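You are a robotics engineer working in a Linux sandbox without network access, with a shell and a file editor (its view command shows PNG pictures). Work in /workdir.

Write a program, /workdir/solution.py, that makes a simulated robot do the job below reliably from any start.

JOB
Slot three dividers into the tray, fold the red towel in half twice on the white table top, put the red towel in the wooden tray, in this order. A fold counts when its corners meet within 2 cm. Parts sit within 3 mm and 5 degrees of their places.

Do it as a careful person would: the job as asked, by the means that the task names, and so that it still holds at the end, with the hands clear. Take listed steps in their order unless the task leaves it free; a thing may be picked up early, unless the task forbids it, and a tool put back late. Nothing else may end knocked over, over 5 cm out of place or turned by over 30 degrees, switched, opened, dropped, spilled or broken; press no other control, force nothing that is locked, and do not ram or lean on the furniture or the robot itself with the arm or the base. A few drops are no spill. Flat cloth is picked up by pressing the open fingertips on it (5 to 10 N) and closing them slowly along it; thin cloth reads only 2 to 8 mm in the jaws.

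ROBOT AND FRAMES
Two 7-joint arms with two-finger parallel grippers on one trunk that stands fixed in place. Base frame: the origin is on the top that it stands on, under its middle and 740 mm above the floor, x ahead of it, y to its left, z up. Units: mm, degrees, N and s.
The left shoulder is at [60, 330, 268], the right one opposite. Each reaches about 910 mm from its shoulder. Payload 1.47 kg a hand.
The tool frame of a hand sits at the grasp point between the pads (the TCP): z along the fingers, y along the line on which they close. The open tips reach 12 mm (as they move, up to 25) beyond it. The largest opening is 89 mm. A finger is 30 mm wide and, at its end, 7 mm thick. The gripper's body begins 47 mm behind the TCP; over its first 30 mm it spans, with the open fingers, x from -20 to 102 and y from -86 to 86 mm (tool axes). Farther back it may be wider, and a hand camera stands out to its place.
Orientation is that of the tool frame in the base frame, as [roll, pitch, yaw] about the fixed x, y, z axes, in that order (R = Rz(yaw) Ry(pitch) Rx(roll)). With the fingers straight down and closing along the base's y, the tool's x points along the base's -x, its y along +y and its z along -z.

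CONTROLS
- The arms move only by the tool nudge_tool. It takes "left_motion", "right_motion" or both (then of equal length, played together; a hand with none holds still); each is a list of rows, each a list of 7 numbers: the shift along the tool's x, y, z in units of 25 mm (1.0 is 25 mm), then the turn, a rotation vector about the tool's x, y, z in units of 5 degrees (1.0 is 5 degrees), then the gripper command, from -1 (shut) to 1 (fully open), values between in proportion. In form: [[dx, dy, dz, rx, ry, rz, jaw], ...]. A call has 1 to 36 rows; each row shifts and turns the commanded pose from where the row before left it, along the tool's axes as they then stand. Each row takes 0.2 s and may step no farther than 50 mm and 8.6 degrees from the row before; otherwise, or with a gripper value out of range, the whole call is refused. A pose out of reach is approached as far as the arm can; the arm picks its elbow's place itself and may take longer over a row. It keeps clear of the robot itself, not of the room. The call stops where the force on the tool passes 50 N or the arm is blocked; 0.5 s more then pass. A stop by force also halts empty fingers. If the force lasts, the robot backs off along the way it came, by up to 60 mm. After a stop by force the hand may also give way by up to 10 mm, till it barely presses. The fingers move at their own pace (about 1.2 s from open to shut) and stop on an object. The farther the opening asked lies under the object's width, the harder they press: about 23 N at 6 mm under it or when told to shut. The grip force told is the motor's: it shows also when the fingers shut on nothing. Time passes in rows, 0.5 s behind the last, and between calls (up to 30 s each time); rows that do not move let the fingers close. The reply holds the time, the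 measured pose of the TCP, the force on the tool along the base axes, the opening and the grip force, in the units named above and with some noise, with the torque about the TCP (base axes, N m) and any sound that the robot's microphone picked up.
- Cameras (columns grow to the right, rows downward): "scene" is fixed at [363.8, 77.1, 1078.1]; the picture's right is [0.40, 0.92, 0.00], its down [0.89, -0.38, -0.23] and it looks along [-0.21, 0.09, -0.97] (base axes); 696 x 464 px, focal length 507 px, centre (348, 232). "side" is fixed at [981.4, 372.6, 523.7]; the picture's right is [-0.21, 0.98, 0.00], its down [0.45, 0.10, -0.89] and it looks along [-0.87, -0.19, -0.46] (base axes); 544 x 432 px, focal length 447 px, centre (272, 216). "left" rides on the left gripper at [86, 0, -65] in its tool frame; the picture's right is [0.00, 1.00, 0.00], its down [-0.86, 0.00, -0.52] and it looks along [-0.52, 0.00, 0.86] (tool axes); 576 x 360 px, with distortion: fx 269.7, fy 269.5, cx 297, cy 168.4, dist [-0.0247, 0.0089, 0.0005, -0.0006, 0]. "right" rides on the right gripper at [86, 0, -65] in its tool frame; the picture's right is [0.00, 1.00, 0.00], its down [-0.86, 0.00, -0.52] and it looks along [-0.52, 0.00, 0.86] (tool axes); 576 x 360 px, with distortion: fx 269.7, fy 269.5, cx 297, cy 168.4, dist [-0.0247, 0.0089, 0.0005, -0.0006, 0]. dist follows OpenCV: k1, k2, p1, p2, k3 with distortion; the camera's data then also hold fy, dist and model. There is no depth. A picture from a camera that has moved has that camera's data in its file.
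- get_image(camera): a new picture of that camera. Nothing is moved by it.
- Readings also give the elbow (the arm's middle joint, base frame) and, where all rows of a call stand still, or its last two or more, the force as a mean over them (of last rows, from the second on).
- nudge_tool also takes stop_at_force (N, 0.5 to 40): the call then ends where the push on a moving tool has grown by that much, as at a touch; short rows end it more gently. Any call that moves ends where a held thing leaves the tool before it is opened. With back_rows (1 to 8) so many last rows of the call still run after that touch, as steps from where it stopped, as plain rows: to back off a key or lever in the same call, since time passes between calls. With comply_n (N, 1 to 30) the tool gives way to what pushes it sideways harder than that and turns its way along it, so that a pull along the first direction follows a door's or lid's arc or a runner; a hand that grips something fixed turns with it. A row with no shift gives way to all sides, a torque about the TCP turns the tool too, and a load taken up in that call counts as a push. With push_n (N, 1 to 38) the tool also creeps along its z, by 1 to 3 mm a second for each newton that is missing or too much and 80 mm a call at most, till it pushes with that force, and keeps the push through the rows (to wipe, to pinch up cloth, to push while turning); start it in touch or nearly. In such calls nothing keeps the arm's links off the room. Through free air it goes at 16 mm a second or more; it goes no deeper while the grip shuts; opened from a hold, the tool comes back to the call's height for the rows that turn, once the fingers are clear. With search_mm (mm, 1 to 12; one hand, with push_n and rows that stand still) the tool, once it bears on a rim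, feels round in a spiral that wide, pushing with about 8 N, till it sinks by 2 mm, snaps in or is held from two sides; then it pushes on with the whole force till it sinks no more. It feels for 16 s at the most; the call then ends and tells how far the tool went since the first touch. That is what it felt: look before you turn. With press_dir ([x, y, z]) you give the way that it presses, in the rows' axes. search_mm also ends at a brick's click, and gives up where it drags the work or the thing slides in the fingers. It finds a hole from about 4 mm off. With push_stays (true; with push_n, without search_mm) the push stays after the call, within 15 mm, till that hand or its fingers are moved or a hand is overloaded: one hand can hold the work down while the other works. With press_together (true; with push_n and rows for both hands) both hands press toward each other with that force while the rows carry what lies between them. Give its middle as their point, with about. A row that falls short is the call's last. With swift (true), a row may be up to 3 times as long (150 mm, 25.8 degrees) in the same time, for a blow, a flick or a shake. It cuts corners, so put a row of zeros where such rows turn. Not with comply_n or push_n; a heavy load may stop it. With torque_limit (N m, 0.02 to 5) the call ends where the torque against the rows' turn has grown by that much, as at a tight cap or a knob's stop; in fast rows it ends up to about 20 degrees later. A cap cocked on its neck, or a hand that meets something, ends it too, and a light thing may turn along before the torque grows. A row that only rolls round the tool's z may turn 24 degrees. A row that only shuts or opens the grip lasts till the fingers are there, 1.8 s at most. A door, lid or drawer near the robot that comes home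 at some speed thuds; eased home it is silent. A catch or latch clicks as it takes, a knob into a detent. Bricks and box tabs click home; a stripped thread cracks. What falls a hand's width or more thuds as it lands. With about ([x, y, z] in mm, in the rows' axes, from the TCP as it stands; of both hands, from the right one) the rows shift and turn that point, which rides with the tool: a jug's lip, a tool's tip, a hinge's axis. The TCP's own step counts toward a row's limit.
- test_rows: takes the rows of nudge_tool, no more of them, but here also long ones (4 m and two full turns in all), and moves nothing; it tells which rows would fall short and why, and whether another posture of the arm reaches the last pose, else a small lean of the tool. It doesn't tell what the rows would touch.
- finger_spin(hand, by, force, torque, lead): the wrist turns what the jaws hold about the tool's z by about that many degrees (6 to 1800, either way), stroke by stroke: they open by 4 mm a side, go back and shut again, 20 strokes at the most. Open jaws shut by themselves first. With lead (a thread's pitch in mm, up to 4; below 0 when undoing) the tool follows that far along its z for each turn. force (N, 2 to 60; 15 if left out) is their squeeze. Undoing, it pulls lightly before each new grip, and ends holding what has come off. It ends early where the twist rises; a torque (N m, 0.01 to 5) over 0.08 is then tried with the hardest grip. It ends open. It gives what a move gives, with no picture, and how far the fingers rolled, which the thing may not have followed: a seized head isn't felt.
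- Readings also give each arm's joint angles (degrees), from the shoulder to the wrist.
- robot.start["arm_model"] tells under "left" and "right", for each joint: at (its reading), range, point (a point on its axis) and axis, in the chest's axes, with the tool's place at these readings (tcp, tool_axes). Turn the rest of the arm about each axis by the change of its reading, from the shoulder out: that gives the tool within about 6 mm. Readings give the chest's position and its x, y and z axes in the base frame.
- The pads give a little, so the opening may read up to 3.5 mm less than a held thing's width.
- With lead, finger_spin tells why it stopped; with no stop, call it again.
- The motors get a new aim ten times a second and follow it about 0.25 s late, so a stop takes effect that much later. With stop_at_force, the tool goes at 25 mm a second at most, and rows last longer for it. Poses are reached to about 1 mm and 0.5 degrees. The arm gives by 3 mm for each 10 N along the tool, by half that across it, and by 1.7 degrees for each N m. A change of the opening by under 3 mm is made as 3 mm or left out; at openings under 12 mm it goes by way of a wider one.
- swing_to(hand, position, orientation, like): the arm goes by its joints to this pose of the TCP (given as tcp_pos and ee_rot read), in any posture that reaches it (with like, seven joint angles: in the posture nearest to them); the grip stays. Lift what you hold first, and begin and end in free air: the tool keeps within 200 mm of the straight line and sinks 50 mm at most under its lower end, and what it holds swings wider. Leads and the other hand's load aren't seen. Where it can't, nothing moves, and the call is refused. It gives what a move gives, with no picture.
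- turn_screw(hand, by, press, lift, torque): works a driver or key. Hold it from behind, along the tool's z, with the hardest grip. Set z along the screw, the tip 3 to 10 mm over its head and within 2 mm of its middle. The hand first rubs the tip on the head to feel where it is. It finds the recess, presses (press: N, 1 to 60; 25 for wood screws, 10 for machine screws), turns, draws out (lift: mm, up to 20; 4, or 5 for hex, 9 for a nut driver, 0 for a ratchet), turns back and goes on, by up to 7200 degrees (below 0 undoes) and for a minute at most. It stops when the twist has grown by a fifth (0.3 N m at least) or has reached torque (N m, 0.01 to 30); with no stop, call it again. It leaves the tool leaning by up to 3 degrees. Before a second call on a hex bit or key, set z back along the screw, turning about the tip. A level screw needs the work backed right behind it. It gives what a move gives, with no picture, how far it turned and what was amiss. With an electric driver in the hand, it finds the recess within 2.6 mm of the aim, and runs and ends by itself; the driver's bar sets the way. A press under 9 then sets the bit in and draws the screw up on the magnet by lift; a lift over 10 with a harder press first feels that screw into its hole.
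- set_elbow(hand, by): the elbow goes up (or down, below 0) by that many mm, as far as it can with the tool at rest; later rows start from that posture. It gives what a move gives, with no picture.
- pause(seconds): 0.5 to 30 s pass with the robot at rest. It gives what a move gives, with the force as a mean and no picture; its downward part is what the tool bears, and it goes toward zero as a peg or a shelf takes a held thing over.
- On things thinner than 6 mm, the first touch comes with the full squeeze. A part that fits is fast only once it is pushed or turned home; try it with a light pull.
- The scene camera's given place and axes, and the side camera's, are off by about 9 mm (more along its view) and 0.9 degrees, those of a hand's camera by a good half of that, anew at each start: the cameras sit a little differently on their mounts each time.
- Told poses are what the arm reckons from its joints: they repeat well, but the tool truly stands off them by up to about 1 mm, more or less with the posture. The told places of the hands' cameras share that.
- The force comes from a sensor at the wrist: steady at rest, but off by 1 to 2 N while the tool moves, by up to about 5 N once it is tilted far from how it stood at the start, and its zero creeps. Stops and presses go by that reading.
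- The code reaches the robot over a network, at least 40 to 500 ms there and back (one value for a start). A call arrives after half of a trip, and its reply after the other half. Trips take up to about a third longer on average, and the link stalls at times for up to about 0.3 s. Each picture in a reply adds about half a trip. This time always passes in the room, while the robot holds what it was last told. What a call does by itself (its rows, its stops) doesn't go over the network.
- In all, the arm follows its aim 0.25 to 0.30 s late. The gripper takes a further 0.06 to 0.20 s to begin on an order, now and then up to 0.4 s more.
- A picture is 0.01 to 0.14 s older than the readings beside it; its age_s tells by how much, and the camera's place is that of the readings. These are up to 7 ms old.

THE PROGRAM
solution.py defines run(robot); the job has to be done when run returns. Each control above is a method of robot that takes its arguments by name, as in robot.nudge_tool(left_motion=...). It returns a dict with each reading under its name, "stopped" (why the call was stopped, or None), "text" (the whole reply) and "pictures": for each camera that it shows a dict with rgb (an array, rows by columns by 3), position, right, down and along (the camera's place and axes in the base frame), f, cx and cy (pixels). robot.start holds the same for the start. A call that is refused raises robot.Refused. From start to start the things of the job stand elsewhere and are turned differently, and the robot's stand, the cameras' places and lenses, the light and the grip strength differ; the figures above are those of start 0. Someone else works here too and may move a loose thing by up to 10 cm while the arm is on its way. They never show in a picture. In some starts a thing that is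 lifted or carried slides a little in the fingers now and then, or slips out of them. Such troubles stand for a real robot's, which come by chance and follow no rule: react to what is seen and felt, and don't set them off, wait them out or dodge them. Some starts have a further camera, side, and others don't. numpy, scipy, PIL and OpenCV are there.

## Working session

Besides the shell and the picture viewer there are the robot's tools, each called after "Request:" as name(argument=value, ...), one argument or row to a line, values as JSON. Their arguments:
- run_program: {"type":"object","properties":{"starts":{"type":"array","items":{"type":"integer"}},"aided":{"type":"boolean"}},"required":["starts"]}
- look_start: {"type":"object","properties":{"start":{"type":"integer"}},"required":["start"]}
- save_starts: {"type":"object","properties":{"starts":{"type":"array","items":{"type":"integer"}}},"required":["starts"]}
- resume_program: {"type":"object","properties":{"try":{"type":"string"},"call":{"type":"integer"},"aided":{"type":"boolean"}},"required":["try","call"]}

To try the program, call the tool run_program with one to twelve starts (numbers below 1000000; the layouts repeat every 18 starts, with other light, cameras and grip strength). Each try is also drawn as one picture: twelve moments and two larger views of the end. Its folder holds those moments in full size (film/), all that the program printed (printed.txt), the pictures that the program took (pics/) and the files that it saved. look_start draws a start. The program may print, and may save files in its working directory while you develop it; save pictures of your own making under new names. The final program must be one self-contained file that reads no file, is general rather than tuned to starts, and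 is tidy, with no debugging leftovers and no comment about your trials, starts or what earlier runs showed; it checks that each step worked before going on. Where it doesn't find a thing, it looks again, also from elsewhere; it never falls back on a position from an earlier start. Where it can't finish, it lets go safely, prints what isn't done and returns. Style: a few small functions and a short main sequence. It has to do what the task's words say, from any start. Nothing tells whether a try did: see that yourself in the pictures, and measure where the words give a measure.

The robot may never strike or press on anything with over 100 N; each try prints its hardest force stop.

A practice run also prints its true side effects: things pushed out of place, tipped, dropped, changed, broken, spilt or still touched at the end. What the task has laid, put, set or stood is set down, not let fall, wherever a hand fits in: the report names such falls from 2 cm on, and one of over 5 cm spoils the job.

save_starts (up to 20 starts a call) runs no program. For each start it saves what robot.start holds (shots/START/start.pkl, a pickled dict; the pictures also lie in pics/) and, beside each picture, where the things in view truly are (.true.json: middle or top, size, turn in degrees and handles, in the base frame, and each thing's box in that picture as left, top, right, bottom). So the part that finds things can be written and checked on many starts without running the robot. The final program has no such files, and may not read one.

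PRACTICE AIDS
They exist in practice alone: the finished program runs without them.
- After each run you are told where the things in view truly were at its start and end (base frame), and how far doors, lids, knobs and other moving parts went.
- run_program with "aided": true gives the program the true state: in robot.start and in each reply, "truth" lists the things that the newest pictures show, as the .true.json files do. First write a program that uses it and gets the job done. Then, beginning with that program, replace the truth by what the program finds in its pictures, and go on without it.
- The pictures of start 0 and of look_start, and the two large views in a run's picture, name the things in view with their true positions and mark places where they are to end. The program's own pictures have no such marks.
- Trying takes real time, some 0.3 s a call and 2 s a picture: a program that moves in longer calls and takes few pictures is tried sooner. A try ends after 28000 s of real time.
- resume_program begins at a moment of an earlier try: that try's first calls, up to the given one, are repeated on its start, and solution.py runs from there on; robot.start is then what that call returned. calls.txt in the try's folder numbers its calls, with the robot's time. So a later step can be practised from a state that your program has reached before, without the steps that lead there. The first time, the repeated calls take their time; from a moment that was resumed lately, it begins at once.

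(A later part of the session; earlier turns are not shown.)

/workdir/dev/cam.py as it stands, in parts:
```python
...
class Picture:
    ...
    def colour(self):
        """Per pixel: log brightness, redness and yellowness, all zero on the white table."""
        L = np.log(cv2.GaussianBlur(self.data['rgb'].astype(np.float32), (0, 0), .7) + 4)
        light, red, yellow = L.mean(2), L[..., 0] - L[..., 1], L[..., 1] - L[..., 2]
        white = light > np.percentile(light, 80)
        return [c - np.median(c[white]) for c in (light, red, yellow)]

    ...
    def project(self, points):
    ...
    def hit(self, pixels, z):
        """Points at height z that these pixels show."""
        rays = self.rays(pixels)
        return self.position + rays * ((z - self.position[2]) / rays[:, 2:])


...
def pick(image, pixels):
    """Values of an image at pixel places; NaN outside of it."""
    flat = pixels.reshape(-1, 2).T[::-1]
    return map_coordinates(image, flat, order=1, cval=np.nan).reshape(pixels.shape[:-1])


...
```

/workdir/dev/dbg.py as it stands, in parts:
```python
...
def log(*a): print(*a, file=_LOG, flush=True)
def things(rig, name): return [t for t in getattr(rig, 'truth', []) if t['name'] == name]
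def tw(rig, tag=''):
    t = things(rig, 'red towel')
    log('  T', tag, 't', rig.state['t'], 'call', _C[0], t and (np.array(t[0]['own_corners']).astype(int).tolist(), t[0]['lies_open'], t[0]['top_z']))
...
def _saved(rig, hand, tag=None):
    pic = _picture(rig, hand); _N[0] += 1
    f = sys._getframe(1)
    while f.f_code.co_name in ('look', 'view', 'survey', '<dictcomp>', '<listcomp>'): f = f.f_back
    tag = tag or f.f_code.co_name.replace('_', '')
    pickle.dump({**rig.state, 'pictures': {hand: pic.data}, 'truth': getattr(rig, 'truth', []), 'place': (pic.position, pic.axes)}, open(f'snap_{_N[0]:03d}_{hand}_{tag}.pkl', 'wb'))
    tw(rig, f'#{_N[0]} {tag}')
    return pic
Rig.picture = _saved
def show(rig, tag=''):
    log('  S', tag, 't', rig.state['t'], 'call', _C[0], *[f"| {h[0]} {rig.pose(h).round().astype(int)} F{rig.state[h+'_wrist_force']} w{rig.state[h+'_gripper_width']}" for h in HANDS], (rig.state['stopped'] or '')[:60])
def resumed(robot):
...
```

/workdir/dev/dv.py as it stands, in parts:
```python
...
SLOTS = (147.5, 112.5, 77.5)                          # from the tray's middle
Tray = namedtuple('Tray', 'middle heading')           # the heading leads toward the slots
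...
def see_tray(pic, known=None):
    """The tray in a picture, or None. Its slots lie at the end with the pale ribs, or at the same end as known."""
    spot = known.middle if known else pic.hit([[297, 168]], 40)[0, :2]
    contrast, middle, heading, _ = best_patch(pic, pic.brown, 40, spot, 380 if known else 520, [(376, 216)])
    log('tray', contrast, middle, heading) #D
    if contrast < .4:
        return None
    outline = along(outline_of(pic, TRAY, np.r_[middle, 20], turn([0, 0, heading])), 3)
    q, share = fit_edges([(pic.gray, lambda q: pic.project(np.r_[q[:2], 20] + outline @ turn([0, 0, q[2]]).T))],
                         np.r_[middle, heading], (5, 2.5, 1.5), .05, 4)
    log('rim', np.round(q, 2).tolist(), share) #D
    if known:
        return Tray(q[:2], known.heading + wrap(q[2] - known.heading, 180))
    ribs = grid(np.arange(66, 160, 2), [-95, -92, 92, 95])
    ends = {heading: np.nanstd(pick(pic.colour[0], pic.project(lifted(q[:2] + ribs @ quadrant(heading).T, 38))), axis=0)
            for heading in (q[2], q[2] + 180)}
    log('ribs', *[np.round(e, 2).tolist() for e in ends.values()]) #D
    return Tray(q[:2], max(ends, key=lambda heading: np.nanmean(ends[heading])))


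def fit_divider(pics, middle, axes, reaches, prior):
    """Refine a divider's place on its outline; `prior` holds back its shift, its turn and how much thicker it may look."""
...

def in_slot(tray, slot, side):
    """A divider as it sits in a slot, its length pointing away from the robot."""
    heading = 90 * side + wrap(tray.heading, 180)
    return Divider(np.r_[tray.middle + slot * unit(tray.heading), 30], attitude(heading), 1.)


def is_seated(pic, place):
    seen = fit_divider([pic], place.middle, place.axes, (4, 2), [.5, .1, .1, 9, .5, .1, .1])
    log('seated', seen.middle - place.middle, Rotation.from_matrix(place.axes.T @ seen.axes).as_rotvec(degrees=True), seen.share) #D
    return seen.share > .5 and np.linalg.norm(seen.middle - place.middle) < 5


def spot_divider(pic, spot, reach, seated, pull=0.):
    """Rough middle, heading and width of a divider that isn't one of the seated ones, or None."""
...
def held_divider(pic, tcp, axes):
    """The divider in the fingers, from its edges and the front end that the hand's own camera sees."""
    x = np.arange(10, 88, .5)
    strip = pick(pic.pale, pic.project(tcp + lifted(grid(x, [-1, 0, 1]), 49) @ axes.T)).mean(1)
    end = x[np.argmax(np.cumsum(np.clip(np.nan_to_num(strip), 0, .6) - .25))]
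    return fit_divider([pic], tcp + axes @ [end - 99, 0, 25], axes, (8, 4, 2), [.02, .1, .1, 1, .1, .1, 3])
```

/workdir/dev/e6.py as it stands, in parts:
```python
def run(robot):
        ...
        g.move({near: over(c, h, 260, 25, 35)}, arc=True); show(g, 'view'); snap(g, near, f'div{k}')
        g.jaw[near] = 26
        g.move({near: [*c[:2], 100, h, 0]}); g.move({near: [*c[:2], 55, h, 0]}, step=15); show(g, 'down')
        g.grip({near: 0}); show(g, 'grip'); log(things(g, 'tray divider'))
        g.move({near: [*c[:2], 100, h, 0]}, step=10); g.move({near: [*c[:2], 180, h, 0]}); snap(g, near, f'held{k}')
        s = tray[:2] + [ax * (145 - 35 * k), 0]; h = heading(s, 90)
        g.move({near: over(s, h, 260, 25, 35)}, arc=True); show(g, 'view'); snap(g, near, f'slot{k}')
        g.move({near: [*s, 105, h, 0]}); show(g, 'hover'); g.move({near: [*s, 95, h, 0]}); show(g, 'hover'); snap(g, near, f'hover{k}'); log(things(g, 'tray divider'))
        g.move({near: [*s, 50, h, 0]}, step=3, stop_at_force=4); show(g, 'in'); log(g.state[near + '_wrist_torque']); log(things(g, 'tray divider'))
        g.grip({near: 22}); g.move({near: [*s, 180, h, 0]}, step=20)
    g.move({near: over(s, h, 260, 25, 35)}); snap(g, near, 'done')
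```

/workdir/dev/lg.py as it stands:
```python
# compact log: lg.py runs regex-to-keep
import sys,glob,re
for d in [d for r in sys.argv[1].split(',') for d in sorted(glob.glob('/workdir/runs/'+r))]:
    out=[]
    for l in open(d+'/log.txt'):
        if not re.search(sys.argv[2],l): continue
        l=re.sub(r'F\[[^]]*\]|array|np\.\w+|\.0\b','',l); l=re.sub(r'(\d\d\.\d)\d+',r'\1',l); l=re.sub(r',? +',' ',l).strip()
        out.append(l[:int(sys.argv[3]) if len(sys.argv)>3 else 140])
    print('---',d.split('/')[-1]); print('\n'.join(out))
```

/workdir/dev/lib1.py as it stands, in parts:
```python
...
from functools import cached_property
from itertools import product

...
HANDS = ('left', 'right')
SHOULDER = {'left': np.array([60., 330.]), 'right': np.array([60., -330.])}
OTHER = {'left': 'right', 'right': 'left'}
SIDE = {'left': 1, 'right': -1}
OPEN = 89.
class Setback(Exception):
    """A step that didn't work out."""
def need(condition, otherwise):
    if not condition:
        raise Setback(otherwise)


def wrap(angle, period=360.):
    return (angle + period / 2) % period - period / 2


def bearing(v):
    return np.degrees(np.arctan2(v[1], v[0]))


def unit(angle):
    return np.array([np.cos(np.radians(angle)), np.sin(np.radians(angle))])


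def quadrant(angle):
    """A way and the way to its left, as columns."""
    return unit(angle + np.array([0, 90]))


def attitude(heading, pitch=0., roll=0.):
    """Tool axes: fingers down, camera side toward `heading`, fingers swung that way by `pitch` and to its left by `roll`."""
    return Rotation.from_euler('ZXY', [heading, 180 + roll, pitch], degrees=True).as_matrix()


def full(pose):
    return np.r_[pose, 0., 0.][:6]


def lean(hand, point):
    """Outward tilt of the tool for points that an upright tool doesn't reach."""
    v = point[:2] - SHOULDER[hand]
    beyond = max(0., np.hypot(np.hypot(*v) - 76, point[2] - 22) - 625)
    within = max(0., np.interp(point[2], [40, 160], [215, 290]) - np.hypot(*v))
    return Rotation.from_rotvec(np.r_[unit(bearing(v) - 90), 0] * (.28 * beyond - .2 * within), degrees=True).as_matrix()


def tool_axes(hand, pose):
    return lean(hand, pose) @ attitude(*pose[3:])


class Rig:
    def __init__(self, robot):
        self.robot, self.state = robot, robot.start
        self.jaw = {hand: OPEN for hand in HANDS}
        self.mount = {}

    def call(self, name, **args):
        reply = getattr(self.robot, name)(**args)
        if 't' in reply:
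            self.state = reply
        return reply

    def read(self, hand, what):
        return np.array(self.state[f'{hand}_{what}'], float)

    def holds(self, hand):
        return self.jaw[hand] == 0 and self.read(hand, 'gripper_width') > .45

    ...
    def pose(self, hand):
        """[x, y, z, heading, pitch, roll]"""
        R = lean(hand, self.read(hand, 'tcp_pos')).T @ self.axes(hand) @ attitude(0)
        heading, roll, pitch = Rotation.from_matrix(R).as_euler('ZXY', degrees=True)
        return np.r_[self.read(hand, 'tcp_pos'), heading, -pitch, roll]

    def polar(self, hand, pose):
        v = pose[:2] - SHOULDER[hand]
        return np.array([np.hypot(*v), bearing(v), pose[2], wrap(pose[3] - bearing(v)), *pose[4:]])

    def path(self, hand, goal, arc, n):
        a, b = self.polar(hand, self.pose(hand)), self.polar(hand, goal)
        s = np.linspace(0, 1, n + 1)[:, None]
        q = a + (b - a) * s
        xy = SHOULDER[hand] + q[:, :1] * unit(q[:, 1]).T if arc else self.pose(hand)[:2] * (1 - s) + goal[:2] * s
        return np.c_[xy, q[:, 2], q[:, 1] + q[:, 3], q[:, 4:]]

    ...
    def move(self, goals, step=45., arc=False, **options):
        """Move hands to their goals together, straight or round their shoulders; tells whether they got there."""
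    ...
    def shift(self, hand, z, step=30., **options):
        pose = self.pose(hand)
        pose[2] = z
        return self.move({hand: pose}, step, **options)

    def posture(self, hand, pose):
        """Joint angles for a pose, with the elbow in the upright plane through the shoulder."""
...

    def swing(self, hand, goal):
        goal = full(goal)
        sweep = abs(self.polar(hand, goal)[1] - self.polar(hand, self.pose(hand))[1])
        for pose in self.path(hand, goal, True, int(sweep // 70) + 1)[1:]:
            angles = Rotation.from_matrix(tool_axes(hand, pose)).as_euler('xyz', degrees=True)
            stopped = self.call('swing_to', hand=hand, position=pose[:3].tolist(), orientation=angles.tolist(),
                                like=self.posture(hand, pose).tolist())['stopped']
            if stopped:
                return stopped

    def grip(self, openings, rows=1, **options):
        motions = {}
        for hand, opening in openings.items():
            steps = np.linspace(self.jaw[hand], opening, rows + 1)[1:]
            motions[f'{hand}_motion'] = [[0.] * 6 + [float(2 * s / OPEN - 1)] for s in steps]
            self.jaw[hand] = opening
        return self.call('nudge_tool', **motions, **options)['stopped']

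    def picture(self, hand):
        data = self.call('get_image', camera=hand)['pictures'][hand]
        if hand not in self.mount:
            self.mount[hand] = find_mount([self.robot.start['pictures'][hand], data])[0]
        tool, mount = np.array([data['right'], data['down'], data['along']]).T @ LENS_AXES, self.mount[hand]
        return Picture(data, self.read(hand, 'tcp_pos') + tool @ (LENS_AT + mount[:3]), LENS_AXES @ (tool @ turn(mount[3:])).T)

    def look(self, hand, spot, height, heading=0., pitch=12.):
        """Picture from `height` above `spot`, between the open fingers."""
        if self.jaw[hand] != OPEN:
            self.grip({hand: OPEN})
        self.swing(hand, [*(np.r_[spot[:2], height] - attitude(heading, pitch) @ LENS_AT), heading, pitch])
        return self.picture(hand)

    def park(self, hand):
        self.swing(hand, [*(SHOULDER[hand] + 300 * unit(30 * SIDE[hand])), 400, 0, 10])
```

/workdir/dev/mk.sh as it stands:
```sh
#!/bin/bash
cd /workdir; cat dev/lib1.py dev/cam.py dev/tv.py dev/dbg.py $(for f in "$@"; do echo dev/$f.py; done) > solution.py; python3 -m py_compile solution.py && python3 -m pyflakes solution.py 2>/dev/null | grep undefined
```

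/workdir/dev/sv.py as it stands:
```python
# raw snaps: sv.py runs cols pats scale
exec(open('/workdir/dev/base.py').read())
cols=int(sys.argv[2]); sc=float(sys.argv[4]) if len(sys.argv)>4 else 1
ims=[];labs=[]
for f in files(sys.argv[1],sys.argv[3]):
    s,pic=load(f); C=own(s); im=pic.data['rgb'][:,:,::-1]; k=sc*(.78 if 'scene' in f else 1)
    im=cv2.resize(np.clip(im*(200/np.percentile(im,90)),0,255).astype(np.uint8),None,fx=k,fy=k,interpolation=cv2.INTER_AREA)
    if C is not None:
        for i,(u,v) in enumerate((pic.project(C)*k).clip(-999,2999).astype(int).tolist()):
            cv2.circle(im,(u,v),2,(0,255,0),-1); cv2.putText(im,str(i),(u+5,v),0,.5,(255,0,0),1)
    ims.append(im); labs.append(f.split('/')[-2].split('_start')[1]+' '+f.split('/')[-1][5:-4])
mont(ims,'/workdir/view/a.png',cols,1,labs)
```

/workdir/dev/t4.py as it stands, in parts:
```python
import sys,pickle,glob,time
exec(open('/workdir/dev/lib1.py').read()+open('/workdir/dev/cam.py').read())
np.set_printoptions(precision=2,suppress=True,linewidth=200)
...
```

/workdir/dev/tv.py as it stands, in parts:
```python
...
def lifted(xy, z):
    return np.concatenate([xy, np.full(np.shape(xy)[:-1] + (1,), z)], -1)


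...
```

```bash
cd /workdir; python3 - <<'E'
s=open('dev/lib1.py').read()
s=s.replace('''def full(pose):''','''def angles_of(axes):
    heading, roll, pitch = Rotation.from_matrix(axes @ attitude(0)).as_euler('ZXY', degrees=True)
    return np.array([heading, -pitch, roll])


def full(pose):''')
s=s.replace('''        R = lean(hand, self.read(hand, 'tcp_pos')).T @ self.axes(hand) @ attitude(0)
        heading, roll, pitch = Rotation.from_matrix(R).as_euler('ZXY', degrees=True)
        return np.r_[self.read(hand, 'tcp_pos'), heading, -pitch, roll]''','''        return pose_of(hand, self.read(hand, 'tcp_pos'), self.axes(hand))''')
s=s.replace('''class Rig:''','''def pose_of(hand, point, axes):
    return np.r_[point, angles_of(lean(hand, point).T @ axes)]


class Rig:''')
s=s.replace("    within = max(0., np.interp(point[2], [40, 160], [215, 290]) - np.hypot(*v))","    within = max(0., np.interp(point[2], [40, 160], [215, 290]) - np.hypot(*v)) * min(1., 1.3 * unit(bearing(v))[0] ** 2)")
i,j=s.index('    def swing('),s.index('    def grip(')
s=s[:i]+'''    def swing(self, hand, goal, spin=0.):
        """Go to a pose by the joints; `spin` turns the shoulder under an upright upper arm."""
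        goal = full(goal)
        sweep = abs(self.polar(hand, goal)[1] - self.polar(hand, self.pose(hand))[1])
        for pose in self.path(hand, goal, True, int(sweep // 70) + 1)[1:]:
            angles = Rotation.from_matrix(tool_axes(hand, pose)).as_euler('xyz', degrees=True)
            like = self.posture(hand, pose) + spin * np.array([1, 0, -1, 0, 0, 0, 0])
            try:
                self.call('swing_to', hand=hand, position=pose[:3].tolist(), orientation=angles.tolist(), like=like.tolist())
            except self.robot.Refused as e:
                log('REFUSED', hand, pose, e) #D
                self.move({hand: pose}, arc=True)

'''+s[j:]
s=s.replace("        if self.jaw[hand] != OPEN:\n","        if self.jaw[hand] != OPEN:\n")
s+='''
    def stand_clear(self, hand):
        """Park with the upper arm upright, which leaves the most room beside the arm's foot."""
        self.swing(hand, [*(SHOULDER[hand] + 460 * unit(20 * SIDE[hand])), 440, 20 * SIDE[hand]], 85 * SIDE[hand])
'''
open('dev/lib1.py','w').write(s)
E
cat > dev/div.py <<'E'


# ---------------------------------------------------------------- handling the dividers
# `side` is 1 where the tray stands on the left and -1 where it stands on the right.
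def lookouts(rig, side):
    """Pictures from high up that cover the table between them."""
    near, far = HANDS[::side]
    for hand, x, y in ((near, 390, -40), (near, 380, 330), (near, 330, 620), (near, 520, 100), (far, 390, -330)):
        rig.stand_clear(OTHER[hand])
        yield rig.look(hand, [x, y * side], 450)


def find_tray(rig):
    for x in (400, 330, 480):
        for hand in HANDS:
            tray = see_tray(rig.look(hand, [x, 480 * SIDE[hand]], 500))
            if tray:
                return see_tray(rig.look(hand, tray.middle + [0, 60 * SIDE[hand]], 420, 90 * SIDE[hand])) or tray
    raise Setback('the tray is not in view')


def inspect_tray(rig, tray):
    """The tray as it stands now, the dividers that are seated in it by their slots, and the picture."""
    side = int(np.sign(tray.middle[1]))
    for height in (330, 450):
        above = in_slot(tray, SLOTS[1]).middle + in_slot(tray, 0).axes @ [60, 0, 0]
        pic = rig.look(HANDS[::side][0], above, height, 90 * side)
        seen = see_tray(pic, tray)
        if seen and np.linalg.norm(seen.middle - tray.middle) < 25:
            return seen, {slot: in_slot(seen, slot) for slot in SLOTS if is_seated(pic, in_slot(seen, slot))}, pic
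        tray = seen or tray
    return inspect_tray(rig, find_tray(rig))


def grasps(hands, divider, down):
    """Ways to take a divider, with its axis `down` along the fingers, as (hand, pose, offset from its middle); the best first."""
    found = []
    for offset, hand, way in product((30, 60), hands, (1, -1)):
        x, z = divider.axes[:, 0] * way, divider.axes[:, down] * -np.sign(divider.axes[2, down])
        tcp = divider.middle + offset * x - (25 if down == 2 else 20) * z
        pose, camera = pose_of(hand, tcp, np.c_[x, np.cross(z, x), z]), (tcp + 105 * x)[:2]
        own, other = tcp[:2] - SHOULDER[hand], tcp[:2] - SHOULDER[OTHER[hand]]
        twist = abs(wrap(pose[3] - bearing(own)))
        room = min(0, np.hypot(*own) - 215, 700 - np.hypot(*own), np.hypot(*other) - 148, np.hypot(*tcp[:2]) - 140, 2 * (145 - twist),
                   *[np.linalg.norm(camera - post) - 105 for post in (0, *SHOULDER.values())])
        found.append((hands.index(hand) + offset / 100 + twist / 1000 - room, hand, pose, offset))
    return [grasp[1:] for grasp in sorted(found, key=lambda grasp: grasp[0])]


def locate_divider(rig, side, patch, seated):
    """Look at a divider from right above it, and from both sides too if it doesn't stand upright."""
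    near, far = HANDS[::side]
    hand = near if np.linalg.norm(patch[0] - SHOULDER[near]) < 720 else far
    rig.stand_clear(OTHER[hand])

    def view(across):
        ahead = wrap(heading, 180) if np.linalg.norm(spot - SHOULDER[hand]) > 300 else heading_near(heading, bearing(spot - SHOULDER[hand]))
        return rig.look(hand, spot + quadrant(ahead) @ [30, across], 260, ahead, 20)

    for _ in range(3):
        spot, heading, _ = patch
        pic = view(0)
        patch = spot_divider(pic, spot, 260, seated, .004) or spot_divider(pic, spot, 260, seated)
        need(patch, 'a divider was lost from view')
        if np.linalg.norm(patch[0] - spot) < 12 and abs(wrap(patch[1] - heading, 180)) < 15:
            break
    spot, heading, width = patch
    if width < 25:
        return fit_divider([pic], np.r_[spot, 30], attitude(heading), (14, 7, 3, 2), [.02, .05, .1, 9, 3, .05, .1])
    pics = [pic, view(70), view(-70)]
    fits = [fit_divider(pics, pic.hit(pic.project(np.r_[spot, 30]), z)[0], attitude(heading, 0, roll), (22, 12, 6, 3, 2), [.02] * 6 + [9])
            for z in (5, 30, 55) for roll in (-45, 0, 45, 90)]
    return max(fits, key=lambda fit: fit.share)


def backed(pose, distance):
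    return np.r_[pose[:3] - distance * attitude(*pose[3:])[:, 2], pose[3:]]


def bring(rig, hand, *poses):
    for pose in poses:
        need(rig.move({hand: pose}, 35) and rig.holds(hand), 'a divider slipped or was out of reach')


def hand_over(rig, giver, offset, by_edges):
    """Pass a divider to the other hand, which takes it by its faces at the free end."""
    taker, roll = OTHER[giver], 45 * by_edges * SIDE[giver]
    rig.park(taker)
    bring(rig, giver, [300, 0, 150, rig.pose(giver)[3]], [270, 0, 150, 180, 0, roll])
    axes = attitude(0, 0, roll)
    middle = np.array([270, 0, 150]) + attitude(180, 0, roll) @ [-offset, 0, 20 if by_edges else 25]
    pose = np.r_[middle + axes @ [95 - offset, 0, -25], 0, 0, roll]
    rig.grip({taker: 44})
    rig.swing(taker, backed(pose, 80) + [40, 0, 0, 0, 0, 0])
    rig.move({taker: backed(pose, 60)})
    rig.move({taker: pose}, 15, stop_at_force=8)
    rig.grip({taker: 0})
    show(rig, 'handed') #D
    need(rig.holds(taker), 'a divider was missed by the other hand')
    rig.grip({giver: 70 if by_edges else 40})
    rig.move({giver: backed(rig.pose(giver), 70)}, 25)
    rig.move({giver: [280, 200 * SIDE[giver], 300, 130 * SIDE[giver]]})
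    rig.stand_clear(giver)
    return 95 - offset


def fetch_divider(rig, side, pic, seated):
    """Get a divider that isn't seated into the hand on the tray's side, upright and held by its faces."""
    near, far = HANDS[::side]
    patches = (spot_divider(pic, pic.hit([[297, 168]], 30)[0, :2], 460, seated) for pic in chain([pic], lookouts(rig, side)))
    patch = next(filter(None, patches), None)
    need(patch, 'no further divider is in view')
    divider = locate_divider(rig, side, patch, seated)
    flat = abs(divider.axes[2, 1]) > .7
    hand, pose, offset = grasps([far, near] if flat else [near, far], divider, 1 if flat else 2)[0]
    log('divider', divider.middle, divider.share, flat, hand, pose, offset); dv(rig) #D
    if hand == far:
        rig.stand_clear(near)
    rig.jaw[hand] = 64 if flat else 26
    rig.swing(hand, backed(pose, 90))
    rig.move({hand: backed(pose, 40)}, 25)
    rig.move({hand: backed(pose, -3 * flat)}, 5 if flat else 12, stop_at_force=3 if flat else 6)
    if flat:
        rig.move({hand: backed(rig.pose(hand), 3)})
    rig.grip({hand: 0})
    show(rig, 'gripped') #D
    if abs(rig.read(hand, 'gripper_width') - (47 if flat else 6)) > 4:
        rig.grip({hand: 64 if flat else 26})
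    rig.shift(hand, 150, 20)
    need(rig.holds(hand), 'a divider was missed')
    while flat or hand == far:
        hand, offset, flat = OTHER[hand], hand_over(rig, hand, offset, flat), False


def insert_divider(rig, tray, slot):
    """Lower the held divider into a slot; where it lands on a rim or rib, lift it, look again and try a little to the side."""
    side = int(np.sign(tray.middle[1]))
    hand = HANDS[::side][0]
    if rig.pose(hand)[1] * side < 300:
        bring(rig, hand, [315, 330 * side, 150, 45 * side])
    lever = 0
    for along, across in ((0, 0), (0, 0), (1.5, 0), (0, 1.7), (0, -1.7), (3, 0), (1.5, 3), (1.5, -3)):
        for _ in range(3):
            place, known = in_slot(tray, slot), tray
            bring(rig, hand, [*(place.middle + place.axes @ [30, 0, -120]), bearing(place.axes[:, 0]), 10])
            pic = rig.picture(hand)
            tray = see_tray(pic, known)
            need(tray, 'the tray was lost from view')
            if np.linalg.norm(tray.middle - known.middle) < 10:
                break
        tcp, axes, place = rig.read(hand, 'tcp_pos'), rig.axes(hand), in_slot(tray, slot)
        held = held_divider(pic, tcp, axes)
        log('held', axes.T @ (held.middle - tcp), Rotation.from_matrix(axes.T @ held.axes).as_rotvec(degrees=True), held.share, 'place', place.middle); dv(rig, hand) #D
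        back = place.axes @ held.axes.T
        seat = place.middle + place.axes @ [-along * np.sign(lever), across, 0] + back @ (tcp - held.middle)
        above, below = (pose_of(hand, seat + [0, 0, z], back @ axes) for z in (44, -4))
        bring(rig, hand, above, above)
        log('above', rig.pose(hand) - above) #D
        before = rig.read(hand, 'wrist_torque')
        rig.move({hand: below}, 4, stop_at_force=4)
        lever = (rig.read(hand, 'wrist_torque') - before) @ place.axes[:, 1]
        show(rig, 'down %.1f lever %.2f' % (rig.pose(hand)[2] - seat[2], lever)) #D
        if rig.pose(hand)[2] < seat[2] + 7 or not rig.holds(hand):
            break
        rig.move({hand: above}, 15)
    else:
        raise Setback('a divider did not go into its slot')
    rig.grip({hand: 22})
    rig.shift(hand, 150, 20)


def slot_dividers(rig, tray):
    """Fill the tray's slots; gives the tray as it stands then."""
    side = int(np.sign(tray.middle[1]))
    near, far = HANDS[::side]
    for _ in range(14):
        if not rig.holds(near):
            rig.shift(near, max(150, rig.pose(near)[2]))
            rig.stand_clear(far)
            tray, seated, pic = inspect_tray(rig, tray)
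            if len(seated) == len(SLOTS):
                return tray
        try:
            if not rig.holds(near):
                fetch_divider(rig, side, pic, list(seated.values()))
            insert_divider(rig, tray, next(slot for slot in SLOTS if slot not in seated))
        except Setback as setback:
            trouble = setback
            log('SETBACK', setback, rig.state['t'], _C[0]) #D
    raise trouble
E
python3 - <<'E'
s=open('/workdir/dev/dv.py').read()
s=s.replace("def in_slot(tray, slot, side):","def in_slot(tray, slot):").replace("heading = 90 * side + wrap(tray.heading, 180)","heading = heading_near(tray.heading + 90, 90 * np.sign(tray.middle[1]))")
s=s.replace("known.heading + wrap(q[2] - known.heading, 180)","heading_near(q[2], known.heading)")
s=s.replace('''    ends = {heading: np.nanstd(pick(pic.colour[0], pic.project(lifted(q[:2] + ribs @ quadrant(heading).T, 38))), axis=0)
            for heading in (q[2], q[2] + 180)}
    log('ribs', *[np.round(e, 2).tolist() for e in ends.values()]) #D
    return Tray(q[:2], max(ends, key=lambda heading: np.nanmean(ends[heading])))''','''    lights = [pick(pic.colour[0], pic.project(lifted(q[:2] + ribs @ quadrant(q[2] + end).T, 38))) for end in (0, 180)]
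    ripples = [np.nan_to_num(np.diff(light, axis=0)).std() for light in lights]
    log('ribs', ripples) #D
    return Tray(q[:2], q[2] + 180 * np.argmax(ripples))''')
open('/workdir/dev/dv.py','w').write(s)
s=open('/workdir/dev/lib1.py').read()
s=s.replace('''def bearing(v):''','''def heading_near(line, heading):
    """Of a line's two ways, the one nearer to a heading."""
    return heading + wrap(line - heading, 180)


def bearing(v):''').replace("from itertools import product","from itertools import chain, product")
s=s.replace('''        self.swing(hand, [*(SHOULDER[hand] + 460 * unit(20 * SIDE[hand])), 440, 20 * SIDE[hand]], 85 * SIDE[hand])''','''        pose = [*(SHOULDER[hand] + 460 * unit(20 * SIDE[hand])), 440, 20 * SIDE[hand]]
        if np.linalg.norm(self.pose(hand)[:3] - pose[:3]) > 10:
            self.swing(hand, pose, 85 * SIDE[hand])''')
open('/workdir/dev/lib1.py','w').write(s)
s=open('/workdir/dev/dbg.py').read()
s+='''def dv(rig, hand=None):
    for t in things(rig, 'tray divider') + [t for t in things(rig, 'wooden tray') if 'centre' in t]:
        if hand and t['name'] == 'tray divider' and t['centre'][2] < 60: continue
        log('   true', t['name'][:4], t['centre'], t['yaw'], t['tilt'], hand and t['name'] == 'tray divider' and rig.axes(hand).T @ (t['centre'] - rig.read(hand, 'tcp_pos')) or '' if False else (rig.axes(hand).T @ (t['centre'] - rig.read(hand, 'tcp_pos')) if hand else ''))
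'''
s=s.replace("    tw(rig, f'#{_N[0]} {tag}')\n    return pic","    log('  P', _N[0], tag, 'call', _C[0]) if any(k in tag for k in ('tray', 'divider', 'lookouts')) else tw(rig, f'#{_N[0]} {tag}')\n    return pic")
open('/workdir/dev/dbg.py','w').write(s)
E
cat > dev/x15.py <<'E'
@guarded
def run(robot):
    rig = Rig(robot); rig.truth = robot.start.get('truth', [])
    for hand in sorted(HANDS, key=lambda h: -SIDE[h] * rig.pose(h)[1]):
        rig.park(hand)
    tray = find_tray(rig); log('TRAY', tray)
    tray = slot_dividers(rig, tray); log('DONE', tray, rig.state['t'])
E
sed -i 's#dev/tv.py dev/dbg.py#dev/tv.py dev/dv.py dev/dbg.py#' dev/mk.sh; dev/mk.sh div x15
```

```text
(no output)
```

Request:
run_program(
  starts=[0,14],
  aided=true,
)

```text
start 0: the program ran to its end; ended at 244 s after 142 calls; force stops 0; side effects: pressed on utility half wall with the arm or base; picture: runs/054_start0/film.png
truly, at the start (base frame, mm): tray divider middle [280.0, -180.0, 30.0], turned 178.0 degrees; tray divider middle [281.0, -140.0, 30.0], turned 178.0 degrees; tray divider middle [282.0, -100.0, 30.0], turned 178.0 degrees; red towel middle [234.0, 113.0, 22.0], its own corners [[336.0, 174.0, 1.0], [249.0, 229.0, 1.0], [83.0, 60.0, 1.0], [291.0, 15.0, 1.0]], 28% lying open; white table top top [100.0, 200.0, 0.0], turned 90.0 degrees; wooden tray top [274.0, 550.0, 6.0], turned 90.0 degrees; wooden tray middle [222.0, 550.0, 20.0], turned 90.0 degrees; slotted block middle [281.0, -140.0, 11.0], turned 178.0 degrees
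truly, at the end (base frame, mm): tray divider middle [280.0, -180.0, 30.0], turned 178.0 degrees; tray divider middle [113.0, 552.0, 30.0], turned -90.0 degrees; tray divider middle [78.0, 552.0, 30.0], turned -90.0 degrees; red towel middle [234.0, 113.0, 22.0], its own corners [[336.0, 174.0, 1.0], [249.0, 229.0, 1.0], [83.0, 60.0, 1.0], [291.0, 15.0, 1.0]], 28% lying open; white table top top [100.0, 200.0, 0.0], turned 90.0 degrees; wooden tray top [278.0, 551.0, 6.0], turned 90.0 degrees; wooden tray middle [226.0, 551.0, 20.0], turned 90.0 degrees
crashed

start 14: the program ran to its end; ended at 387 s after 264 calls; force stops 1, the hardest at 51 N; side effects: none; picture: runs/054_start14/film.png
truly, at the start (base frame, mm): tray divider middle [76.0, 220.0, 30.0], turned 23.0 degrees; tray divider middle [92.0, 183.0, 30.0], turned 23.0 degrees; tray divider middle [107.0, 146.0, 30.0], turned 23.0 degrees; red towel middle [225.0, -77.0, 20.0], its own corners [[122.0, -147.0, 1.0], [220.0, -180.0, 4.0], [356.0, -34.0, 1.0], [181.0, 56.0, 1.0]], 29% lying open; white table top top [300.0, -200.0, 0.0], turned -90.0 degrees; wooden tray top [126.0, -550.0, 6.0], turned -90.0 degrees; wooden tray middle [178.0, -550.0, 20.0], turned -90.0 degrees
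truly, at the end (base frame, mm): tray divider middle [76.0, 220.0, 30.0], turned 23.0 degrees; tray divider middle [92.0, 183.0, 30.0], turned 23.0 degrees; tray divider middle [345.0, -549.0, 30.0], turned -90.0 degrees; red towel middle [225.0, -77.0, 20.0], its own corners [[122.0, -147.0, 1.0], [220.0, -180.0, 4.0], [356.0, -34.0, 1.0], [181.0, 56.0, 1.0]], 29% lying open; white table top top [300.0, -200.0, 0.0], turned -90.0 degrees; wooden tray top [145.0, -547.0, 6.0], turned -90.0 degrees; wooden tray middle [197.0, -548.0, 20.0], turned -90.0 degrees
crashed
```

```bash
cd /workdir; python3 dev/lg.py 054_start0 '^(?!thick|  P|tray)' 150 | head -70; tail -12 runs/054_start0/log.txt
```

```text
--- 054_start0
rim [223.2 547.2 0.07] 0.5746268656716418
ribs [0.034478117 0.13258138]
rim [221.7 550.0 0.11] 0.5472636815920398
ribs [0.045578647 0.31179446]
TRAY Tray(middle=([221.8 550.1]) heading=180.1)
rim [223.1 550.3 0.13] 0.5532544378698225
seated [ 0.4 -0.2 -0.8] [-0. 0.1 3.7] 0.02702702702702703
seated [ 1.3 -2.4 -1.9] [-0. 0. -2.8] 0.16666666666666666
seated [ 0.2 -4.1 1.4] [ 0. -0.2 0.5] 0.13846153846153847
spot 0.1445334241593176 [544.8 283. ] -88 44
spot 0.5722125420020749 [ 275.6 -103.5] -2 7
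spot 0.7419374621620058 [279.7 -99.6] -2 7
divider [ 281.9 -100.5 27.5] 0.6142857142857143 False left [ 311.9 -101.3 52.5 -1.7 -0. -0.1] 30
true tray [280 -180 30] 178 0
true tray [281 -140 30] 178 0
true tray [282 -100 30] 178 0
S gripped t 38.6 call 20 | l [ 311 -101 53 -2 0 0] w6 | r [ 493 -488 440 -20 0 0] w88.8
ELBOW nudge_tool left [-178 292 443.1] [-15 -62 -32 167 -29 77 47]
STOP 50.5 stopped in row 8 (left hand): the arm was blocked (forearm on something outside); the commanded pose is now the measured one
SETBACK a divider slipped or was out of reach 50.5 23
ELBOW nudge_tool left [-174.1 263.8 440] [-22 -63 -30 168 -28 75 44]
STOP 52.4 stopped in row 2 (left hand): the arm was blocked; the commanded pose is now the measured one
SETBACK a divider slipped or was out of reach 52.4 24
ELBOW nudge_tool left [-182 275 432.9] [-19 -64 -32 168 -30 77 46]
STOP 53.5 stopped in row 2 (left hand): the arm was blocked; the commanded pose is now the measured one
SETBACK a divider slipped or was out of reach 53.5 25
ELBOW nudge_tool left [-181.1 275.9 434] [-19 -64 -32 168 -31 76 45]
STOP 54.5 stopped in row 2 (left hand): the arm was blocked; the commanded pose is now the measured one
SETBACK a divider slipped or was out of reach 54.5 26
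ELBOW nudge_tool left [-167.1 254.1 444.9] [-24 -62 -28 168 -28 74 41]
STOP 56.5 stopped in row 2 (left hand): the arm was blocked; the commanded pose is now the measured one
SETBACK a divider slipped or was out of reach 56.5 27
rim [222.3 550.5 0.08] 0.4008097165991903
held [-29.4 -0. 23.3] [-0.1 -0.8 -0. ] 0.6370370370370371 place [ 74.9 550.4 30. ]
true tray [76 555 122] -90 10 [-29.4 0.6 23. ]
true wood [222 550 20] 90 0 [-52.4 146.4 122.8]
above [ 0.4 -0.2 0.1 0.1 0.1 0.1]
S down 28.7 lever 0.02 t 63.1 call 32 | l [ 75 580 82 90 1 0] w6 | r [ 493 -488 440 -20 0 0] w88.8 stopped in row 6 (left hand): the force on the tool
rim [222.8 550.7 0.11] 0.40816326530612246
held [-27.6 -0.3 16.5] [-0.4 -1.2 0.2] 0.6776859504132231 place [ 75.3 550.5 30. ]
true tray [74 555 123] -90 11 [-29.4 -0.3 22.5]
true wood [222 550 20] 90 0 [-51.9 148.6 121.9]
above [ 0.4 -0.3 0.8 -0.1 -0.1 -0.1]
S down 10 lever 0.05 t 71.4 call 38 | l [ 75 578 57 91 1 1] w6 | r [ 493 -488 440 -20 0 0] w88.8 stopped in row 11 (left hand): the force on the tool 
rim [223.6 552.4 -0.05] 0.3836734693877551
held [-29.2 -0.2 31.3] [ 0. -0.2 -0. ] 0.5782312925170068 place [ 76.2 552.6 30. ]
true tray [75 557 119] -90 9 [-28.8 0.2 26.7]
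true wood [223 550 20] 90 0 [-52.6 148.4 122.8]
above [ 0.6 -0.9 0.6 0.1 -0.3 0.1]
S down 28.3 lever 0.00 t 79 call 44 | l [ 76 580 90 90 0 0] w6 | r [ 493 -488 440 -20 0 0] w88.8 stopped in row 6 (left hand): the force on the tool c
rim [223.4 550.9 0.14] 0.46963562753036436
held [-29. 0. 31.] [-0.1 1.4 -0.1] 0.5374149659863946 place [ 76. 550.6 30. ]
true tray [76 559 118] -90 10 [-28.7 0.1 27.1]
true wood [223 550 20] 90 0 [-53.9 147.2 122.2]
above [ 0.9 -0.4 0.7 0.1 0.1 -0.1]
S down -1.4 lever 0.03 t 87.9 call 50 | l [ 77 581 59 90 -2 0] w6 | r [ 493 -488 440 -20 0 0] w88.8 stopped in row 13 (left hand): the force on the to
rim [225.8 550.5 0.05] 0.516320474777448
seated [-1.7 2. -3.9] [-0. -0.5 -0.1] 0.5380952380952381
seated [ 2.9 -1.4 -2.4] [ 0. 0.1 -0.1] 0.13333333333333333
seated [-0.8 -0.8 1.2] [ 0. -0.3 0.5] 0.12345679012345678
spot 0.14330250737080324 [112.6 178.2] 0 7
spot 0.5359777223581094 [ 275.5 -145.6] -2 7
spot 0.7488229607793029 [ 277.7 -139.7] -2 7
divider [ 280.5 -140.1 30. ] 0.7142857142857143 False left [ 310.5 -140.9 55. -1.6 0.1 -0.1] 30
true tray [280 -180 30] 178 0
true tray [281 -140 30] 178 0
true tray [77 551 30] -90 0
S gripped t 114.1 call 65 | l [ 311 -141 55 -2 0 0] w6 | r [ 493 -488 440 -20 0 0] w88.8
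ELBOW nudge_tool left [-184 302.3 436] [-13 -63 -35 167 -34 75 53]
  File "solution.py", line 835, in slot_dividers
    raise trouble
  File "solution.py", line 830, in slot_dividers
    fetch_divider(rig, side, pic, list(seated.values()))
    ~~~~~~~~~~~~~^^^^^^^^^^^^^^^^^^^^^^^^^^^^^^^^^^^^^^^
  File "solution.py", line 775, in fetch_divider
    need(rig.holds(hand), 'a divider was missed')
    ~~~~^^^^^^^^^^^^^^^^^^^^^^^^^^^^^^^^^^^^^^^^^
  File "solution.py", line 24, in need
    raise Setback(otherwise)
<run_path>.Setback: a divider was missed
```

```bash
cd /workdir; grep -E 'S down|S grip|true wood|SETBACK' runs/054_start0/log.txt | cut -c1-110 | head -40 | uniq -w 20;  echo; grep -E 'S down|S grip|true wood|SETBACK|held|^divider|STOP|REFUS|SHORT' runs/054_start14/log.txt | cut -c1-170 | head -50; python3 dev/sv.py 054_start0 3 insertdivider,inspect 1
```

```text
  S gripped t 38.6 call 20 | l [ 311 -101   53   -2    0    0] F[-0.3, -0.1, 0.2] w6.0 | r [ 493 -488  440  -2
SETBACK a divider slipped or was out of reach 50.5 23
   true wood [222.0, 550.0, 20.0] 90.0 0 [-52.4 146.4 122.8]
  S down 28.7 lever 0.02 t 63.1 call 32 | l [ 75 580  82  90   1   0] F[-0.2, 0.1, -0.2] w6.0 | r [ 493 -488  
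   true wood [222.0, 550.0, 20.0] 90.0 0 [-51.9 148.6 121.9]
  S down 10.0 lever 0.05 t 71.4 call 38 | l [ 75 578  57  91   1   1] F[-0.6, 0.0, 0.6] w6.0 | r [ 493 -488  4
   true wood [223.0, 550.0, 20.0] 90.0 0 [-52.6 148.4 122.8]
  S down 28.3 lever 0.00 t 79.0 call 44 | l [ 76 580  90  90   0   0] F[-0.2, 0.1, -0.3] w6.0 | r [ 493 -488  
   true wood [223.0, 550.0, 20.0] 90.0 0 [-53.9 147.2 122.2]
  S down -1.4 lever 0.03 t 87.9 call 50 | l [ 77 581  59  90  -2   0] F[-0.7, 0.0, -0.5] w6.0 | r [ 493 -488  
  S gripped t 114.1 call 65 | l [ 311 -141   55   -2    0    0] F[-0.3, 0.1, 0.0] w6.0 | r [ 493 -488  440  -2
SETBACK a divider slipped or was out of reach 122.8 68
   true wood [224.0, 551.0, 20.0] 90.0 0 [-50.8 109.9 123.2]
  S down 25.5 lever 0.02 t 133.3 call 75 | l [114 586  91  91  -7   0] F[-0.6, 0.2, 0.4] w6.0 | r [ 493 -488  
   true wood [224.0, 551.0, 20.0] 90.0 0 [-53.9 111.7 122.2]
  S down -1.2 lever -0.03 t 142.6 call 81 | l [112 584  60  90  -8   0] F[-0.4, 0.4, -0.3] w6.0 | r [ 493 -488
   true wood [225.0, 551.0, 20.0] 90.0 0 
  S gripped t 163.3 call 93 | l [ 77 582  54  90   0   0] F[-0.5, 0.3, -0.2] w6.0 | r [ 493 -488  440  -20    
SETBACK a divider was missed 165.0 94
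   true wood [225.0, 551.0, 20.0] 90.0 0 
  S gripped t 182.1 call 104 | l [ 77 579  57  90   0   0] F[-0.3, 0.2, 0.0] w6.0 | r [ 493 -488  440  -20    
   true wood [225.0, 551.0, 20.0] 90.0 0 [-51.3 147.3 122.2]
  S down -0.1 lever 0.03 t 191.4 call 110 | l [ 78 581  42  90  -4   0] F[-0.5, 0.0, 0.8] w6.0 | r [ 493 -488 
   true wood [225.0, 551.0, 20.0] 90.0 0 
  S gripped t 211.5 call 122 | l [ 78 591  70  90   0   0] F[-0.5, 0.3, 0.3] w6.0 | r [ 493 -488  440  -20    
   true wood [225.0, 551.0, 20.0] 90.0 0 [-51.7 145.4 123.7]
  S down -2.7 lever -0.03 t 220.6 call 128 | l [ 79 592  72  90  -1   0] F[-0.9, 0.3, -0.3] w6.0 | r [ 493 -48
   true wood [226.0, 551.0, 20.0] 90.0 0 
  S gripped t 240.2 call 140 | l [ 78 603  85  90   0   0] F[-0.3, 0.3, 0.1] w0.0 | r [ 493 -488  440  -20    
SETBACK a divider was missed 243.4 142

divider [107.2 145.2  28. ] 0.7931034482758621 False right [134.8 156.9  53.   22.9   0.    0. ] 30
  S gripped t 36.4 call 22 | l [492 488 440  20   0   0] F[-0.3, 0.7, -0.4] w88.9 | r [135 157  53  23   0   0] F[0.1, 0.5, 0.4] w5.9 
held [-30.4  -0.1  27.9] [-0.1  2.2  0. ] 0.6482758620689655 place [ 323.8 -549.9   30. ]
   true wood [178.0, -550.0, 20.0] -90.0 0 [-55.8 140.9 122.6]
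  S down -2.2 lever 0.02 t 51.5 call 31 | l [492 488 440  20   0   0] F[-0.2, 0.7, -0.5] w88.9 | r [ 324 -582   54  -90   -2    0] F[0.5, 0.1, 0.0] w5.9 stopped in row 13
REFUSED right [ 38.1 212.8 170.   22.   20.    0. ] it found no way there; nothing moved
SHORT 68.8 right hand out of reach, approached as far as the arm can: row 8 (row 8: the arm would meet the other arm; short by 16.0 mm and 1.0 degrees)
divider [ 75.7 218.5  29.1] 0.7047619047619048 False right [  20.5  194.9   54.1 -156.8    0.    -0. ] 60
REFUSED right [ 20.5 194.8 144.1 203.2   0.   -0. ] it found no way there; nothing moved
SHORT 71.7 right hand out of reach, approached as far as the arm can: row 1 (row 1: the arm would meet the other arm; short by 4.0 mm and 5.0 degrees)
SHORT 74.2 right hand out of reach, approached as far as the arm can: row 9 (row 9: the arm would meet the other arm; short by 3.0 mm and 4.0 degrees)
SHORT 75.0 right hand out of reach, approached as far as the arm can: row 1 (row 1: the arm would meet the other arm; short by 8.0 mm and 7.0 degrees)
  S gripped t 76.3 call 48 | l [492 488 440  20   0   0] F[-0.5, 0.7, -0.7] w88.9 | r [ 88 190 180  74  13   0] F[0.3, 0.1, 0.3] w0.0 
SHORT 78.7 right hand out of reach, approached as far as the arm can: row 1 (row 1: the arm would meet the other arm; short by 14.0 mm and 0.0 degrees)
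SETBACK a divider was missed 78.7 50
divider [ 324.2 -563.7   47.3] 0.5547945205479452 False right [ 324.2 -593.7   72.3  -89.9    0.    -0. ] 30
   true wood [177.0, -551.0, 20.0] -90.0 0 
  S gripped t 96.7 call 61 | l [492 488 440  20   0   0] F[-0.8, 0.7, -0.5] w88.9 | r [ 324 -594   72  -90    0    0] F[0.3, 0.2, 0.0] w5.9 
held [-43.5   0.2  47.3] [-0.9  0.4 -0.1] 0.5953757225433526 place [ 322.9 -550.5   30. ]
   true wood [177.0, -551.0, 20.0] -90.0 0 [-53.5 145.7 122.7]
  S down 26.0 lever 0.05 t 103.7 call 67 | l [492 488 440  20   0   0] F[-0.6, 0.9, -0.2] w88.9 | r [ 323 -595  103  -90   -1    1] F[0.5, 0.3, -0.1] w5.9 stopped in row 
held [-42.9  -0.   46.5] [-0.1  1.6 -0.1] 0.6583850931677019 place [ 322.8 -550.9   30. ]
   true wood [177.0, -551.0, 20.0] -90.0 0 [-53.3 145.6 123.3]
  S down -2.6 lever 0.08 t 111.9 call 73 | l [492 488 440  20   0   0] F[-0.6, 0.6, -0.3] w88.9 | r [ 323 -595   73  -90   -1    0] F[1.0, 0.0, 0.4] w5.9 stopped in row 1
divider [ 324.7 -551.8   27.1] 0.5287356321839081 False right [ 324.7 -581.8   52.   -90.    -0.    -0. ] 30
   true wood [177.0, -551.0, 20.0] -90.0 0 
  S gripped t 128.3 call 85 | l [492 488 440  20   0   0] F[-0.8, 0.7, -0.3] w88.9 | r [ 325 -582   52  -90    0    0] F[0.3, 0.3, 0.4] w5.9 
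held [-30.5   0.1  24. ] [-0.3  0.2 -0. ] 0.5912408759124088 place [ 323.1 -551.    30. ]
   true wood [177.0, -551.0, 20.0] -90.0 0 [-52.3 145.  122.7]
  S down -2.1 lever 0.12 t 138.5 call 93 | l [492 488 440  20   0   0] F[-0.9, 0.5, -0.5] w88.9 | r [ 323 -582   52  -90    0    0] F[1.0, 0.7, 0.5] w5.9 stopped in row 1
REFUSED right [ 37.2 212.1 170.   22.   20.    0. ] it found no way there; nothing moved
SHORT 155.2 right hand out of reach, approached as far as the arm can: row 8 (row 8: the arm would meet the other arm; short by 16.0 mm and 1.0 degrees)
divider [ 75.7 218.4  28.6] 0.6523809523809524 False right [  20.5  194.8   53.6 -156.8    0.    -0.1] 60
REFUSED right [ 20.6 194.8 143.6 203.2   0.   -0.1] it found no way there; nothing moved
SHORT 157.3 right hand out of reach, approached as far as the arm can: row 1 (row 1: the arm would meet the other arm; short by 4.0 mm and 6.0 degrees)
SHORT 160.6 right hand out of reach, approached as far as the arm can: row 9 (row 9: the arm would meet the other arm; short by 2.0 mm and 3.0 degrees)
SHORT 161.5 right hand out of reach, approached as far as the arm can: row 1 (row 1: the arm would meet the other arm; short by 7.0 mm and 6.0 degrees)
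  S gripped t 163.0 call 110 | l [492 488 440  20   0   0] F[-0.9, 0.7, -0.3] w88.9 | r [ 88 190 179  74  12   0] F[0.3, 0.1, 0.5] w0.0 
SHORT 165.3 right hand out of reach, approached as far as the arm can: row 1 (row 1: the arm would meet the other arm; short by 15.0 mm and 0.0 degrees)
SETBACK a divider was missed 165.3 112
divider [ 323.5 -551.6   28. ] 0.6091954022988506 False right [ 323.4 -581.6   53.   -90.3    0.1   -0. ] 30
   true wood [176.0, -551.0, 20.0] -90.0 0 
  S gripped t 183.8 call 123 | l [492 488 440  20   0   0] F[-0.8, 0.6, -0.6] w88.9 | r [ 323 -582   54  -90    0    0] F[0.0, 0.3, 0.1] w5.9 
held [-30.    0.1  23.3] [-0.  -0.  -0.1] 0.6330935251798561 place [ 321.8 -550.6   30. ]
   true wood [176.0, -551.0, 20.0] -90.0 0 [-52.1 145.7 123.4]
  S down 0.2 lever -0.06 t 192.3 call 129 | l [492 488 440  20   0   0] F[-0.7, 0.5, -0.7] w88.9 | r [ 322 -582   54  -90    0    0] F[0.1, 0.2, 1.0] w5.9 stopped in row 
REFUSED right [ 38.  211.7 170.   22.   20.    0. ] it found no way there; nothing moved
SHORT 209.1 right hand out of reach, approached as far as the arm can: row 8 (row 8: the arm would meet the other arm; short by 15.0 mm and 1.0 degrees)
divider [ 75.9 218.3  30. ] 0.680952380952381 False right [  20.9  194.3   55.1 -156.8    0.1   -1. ] 60
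REFUSED right [ 21.7 192.8 145.1 203.2   0.1  -1. ] it found no way there; nothing moved
```

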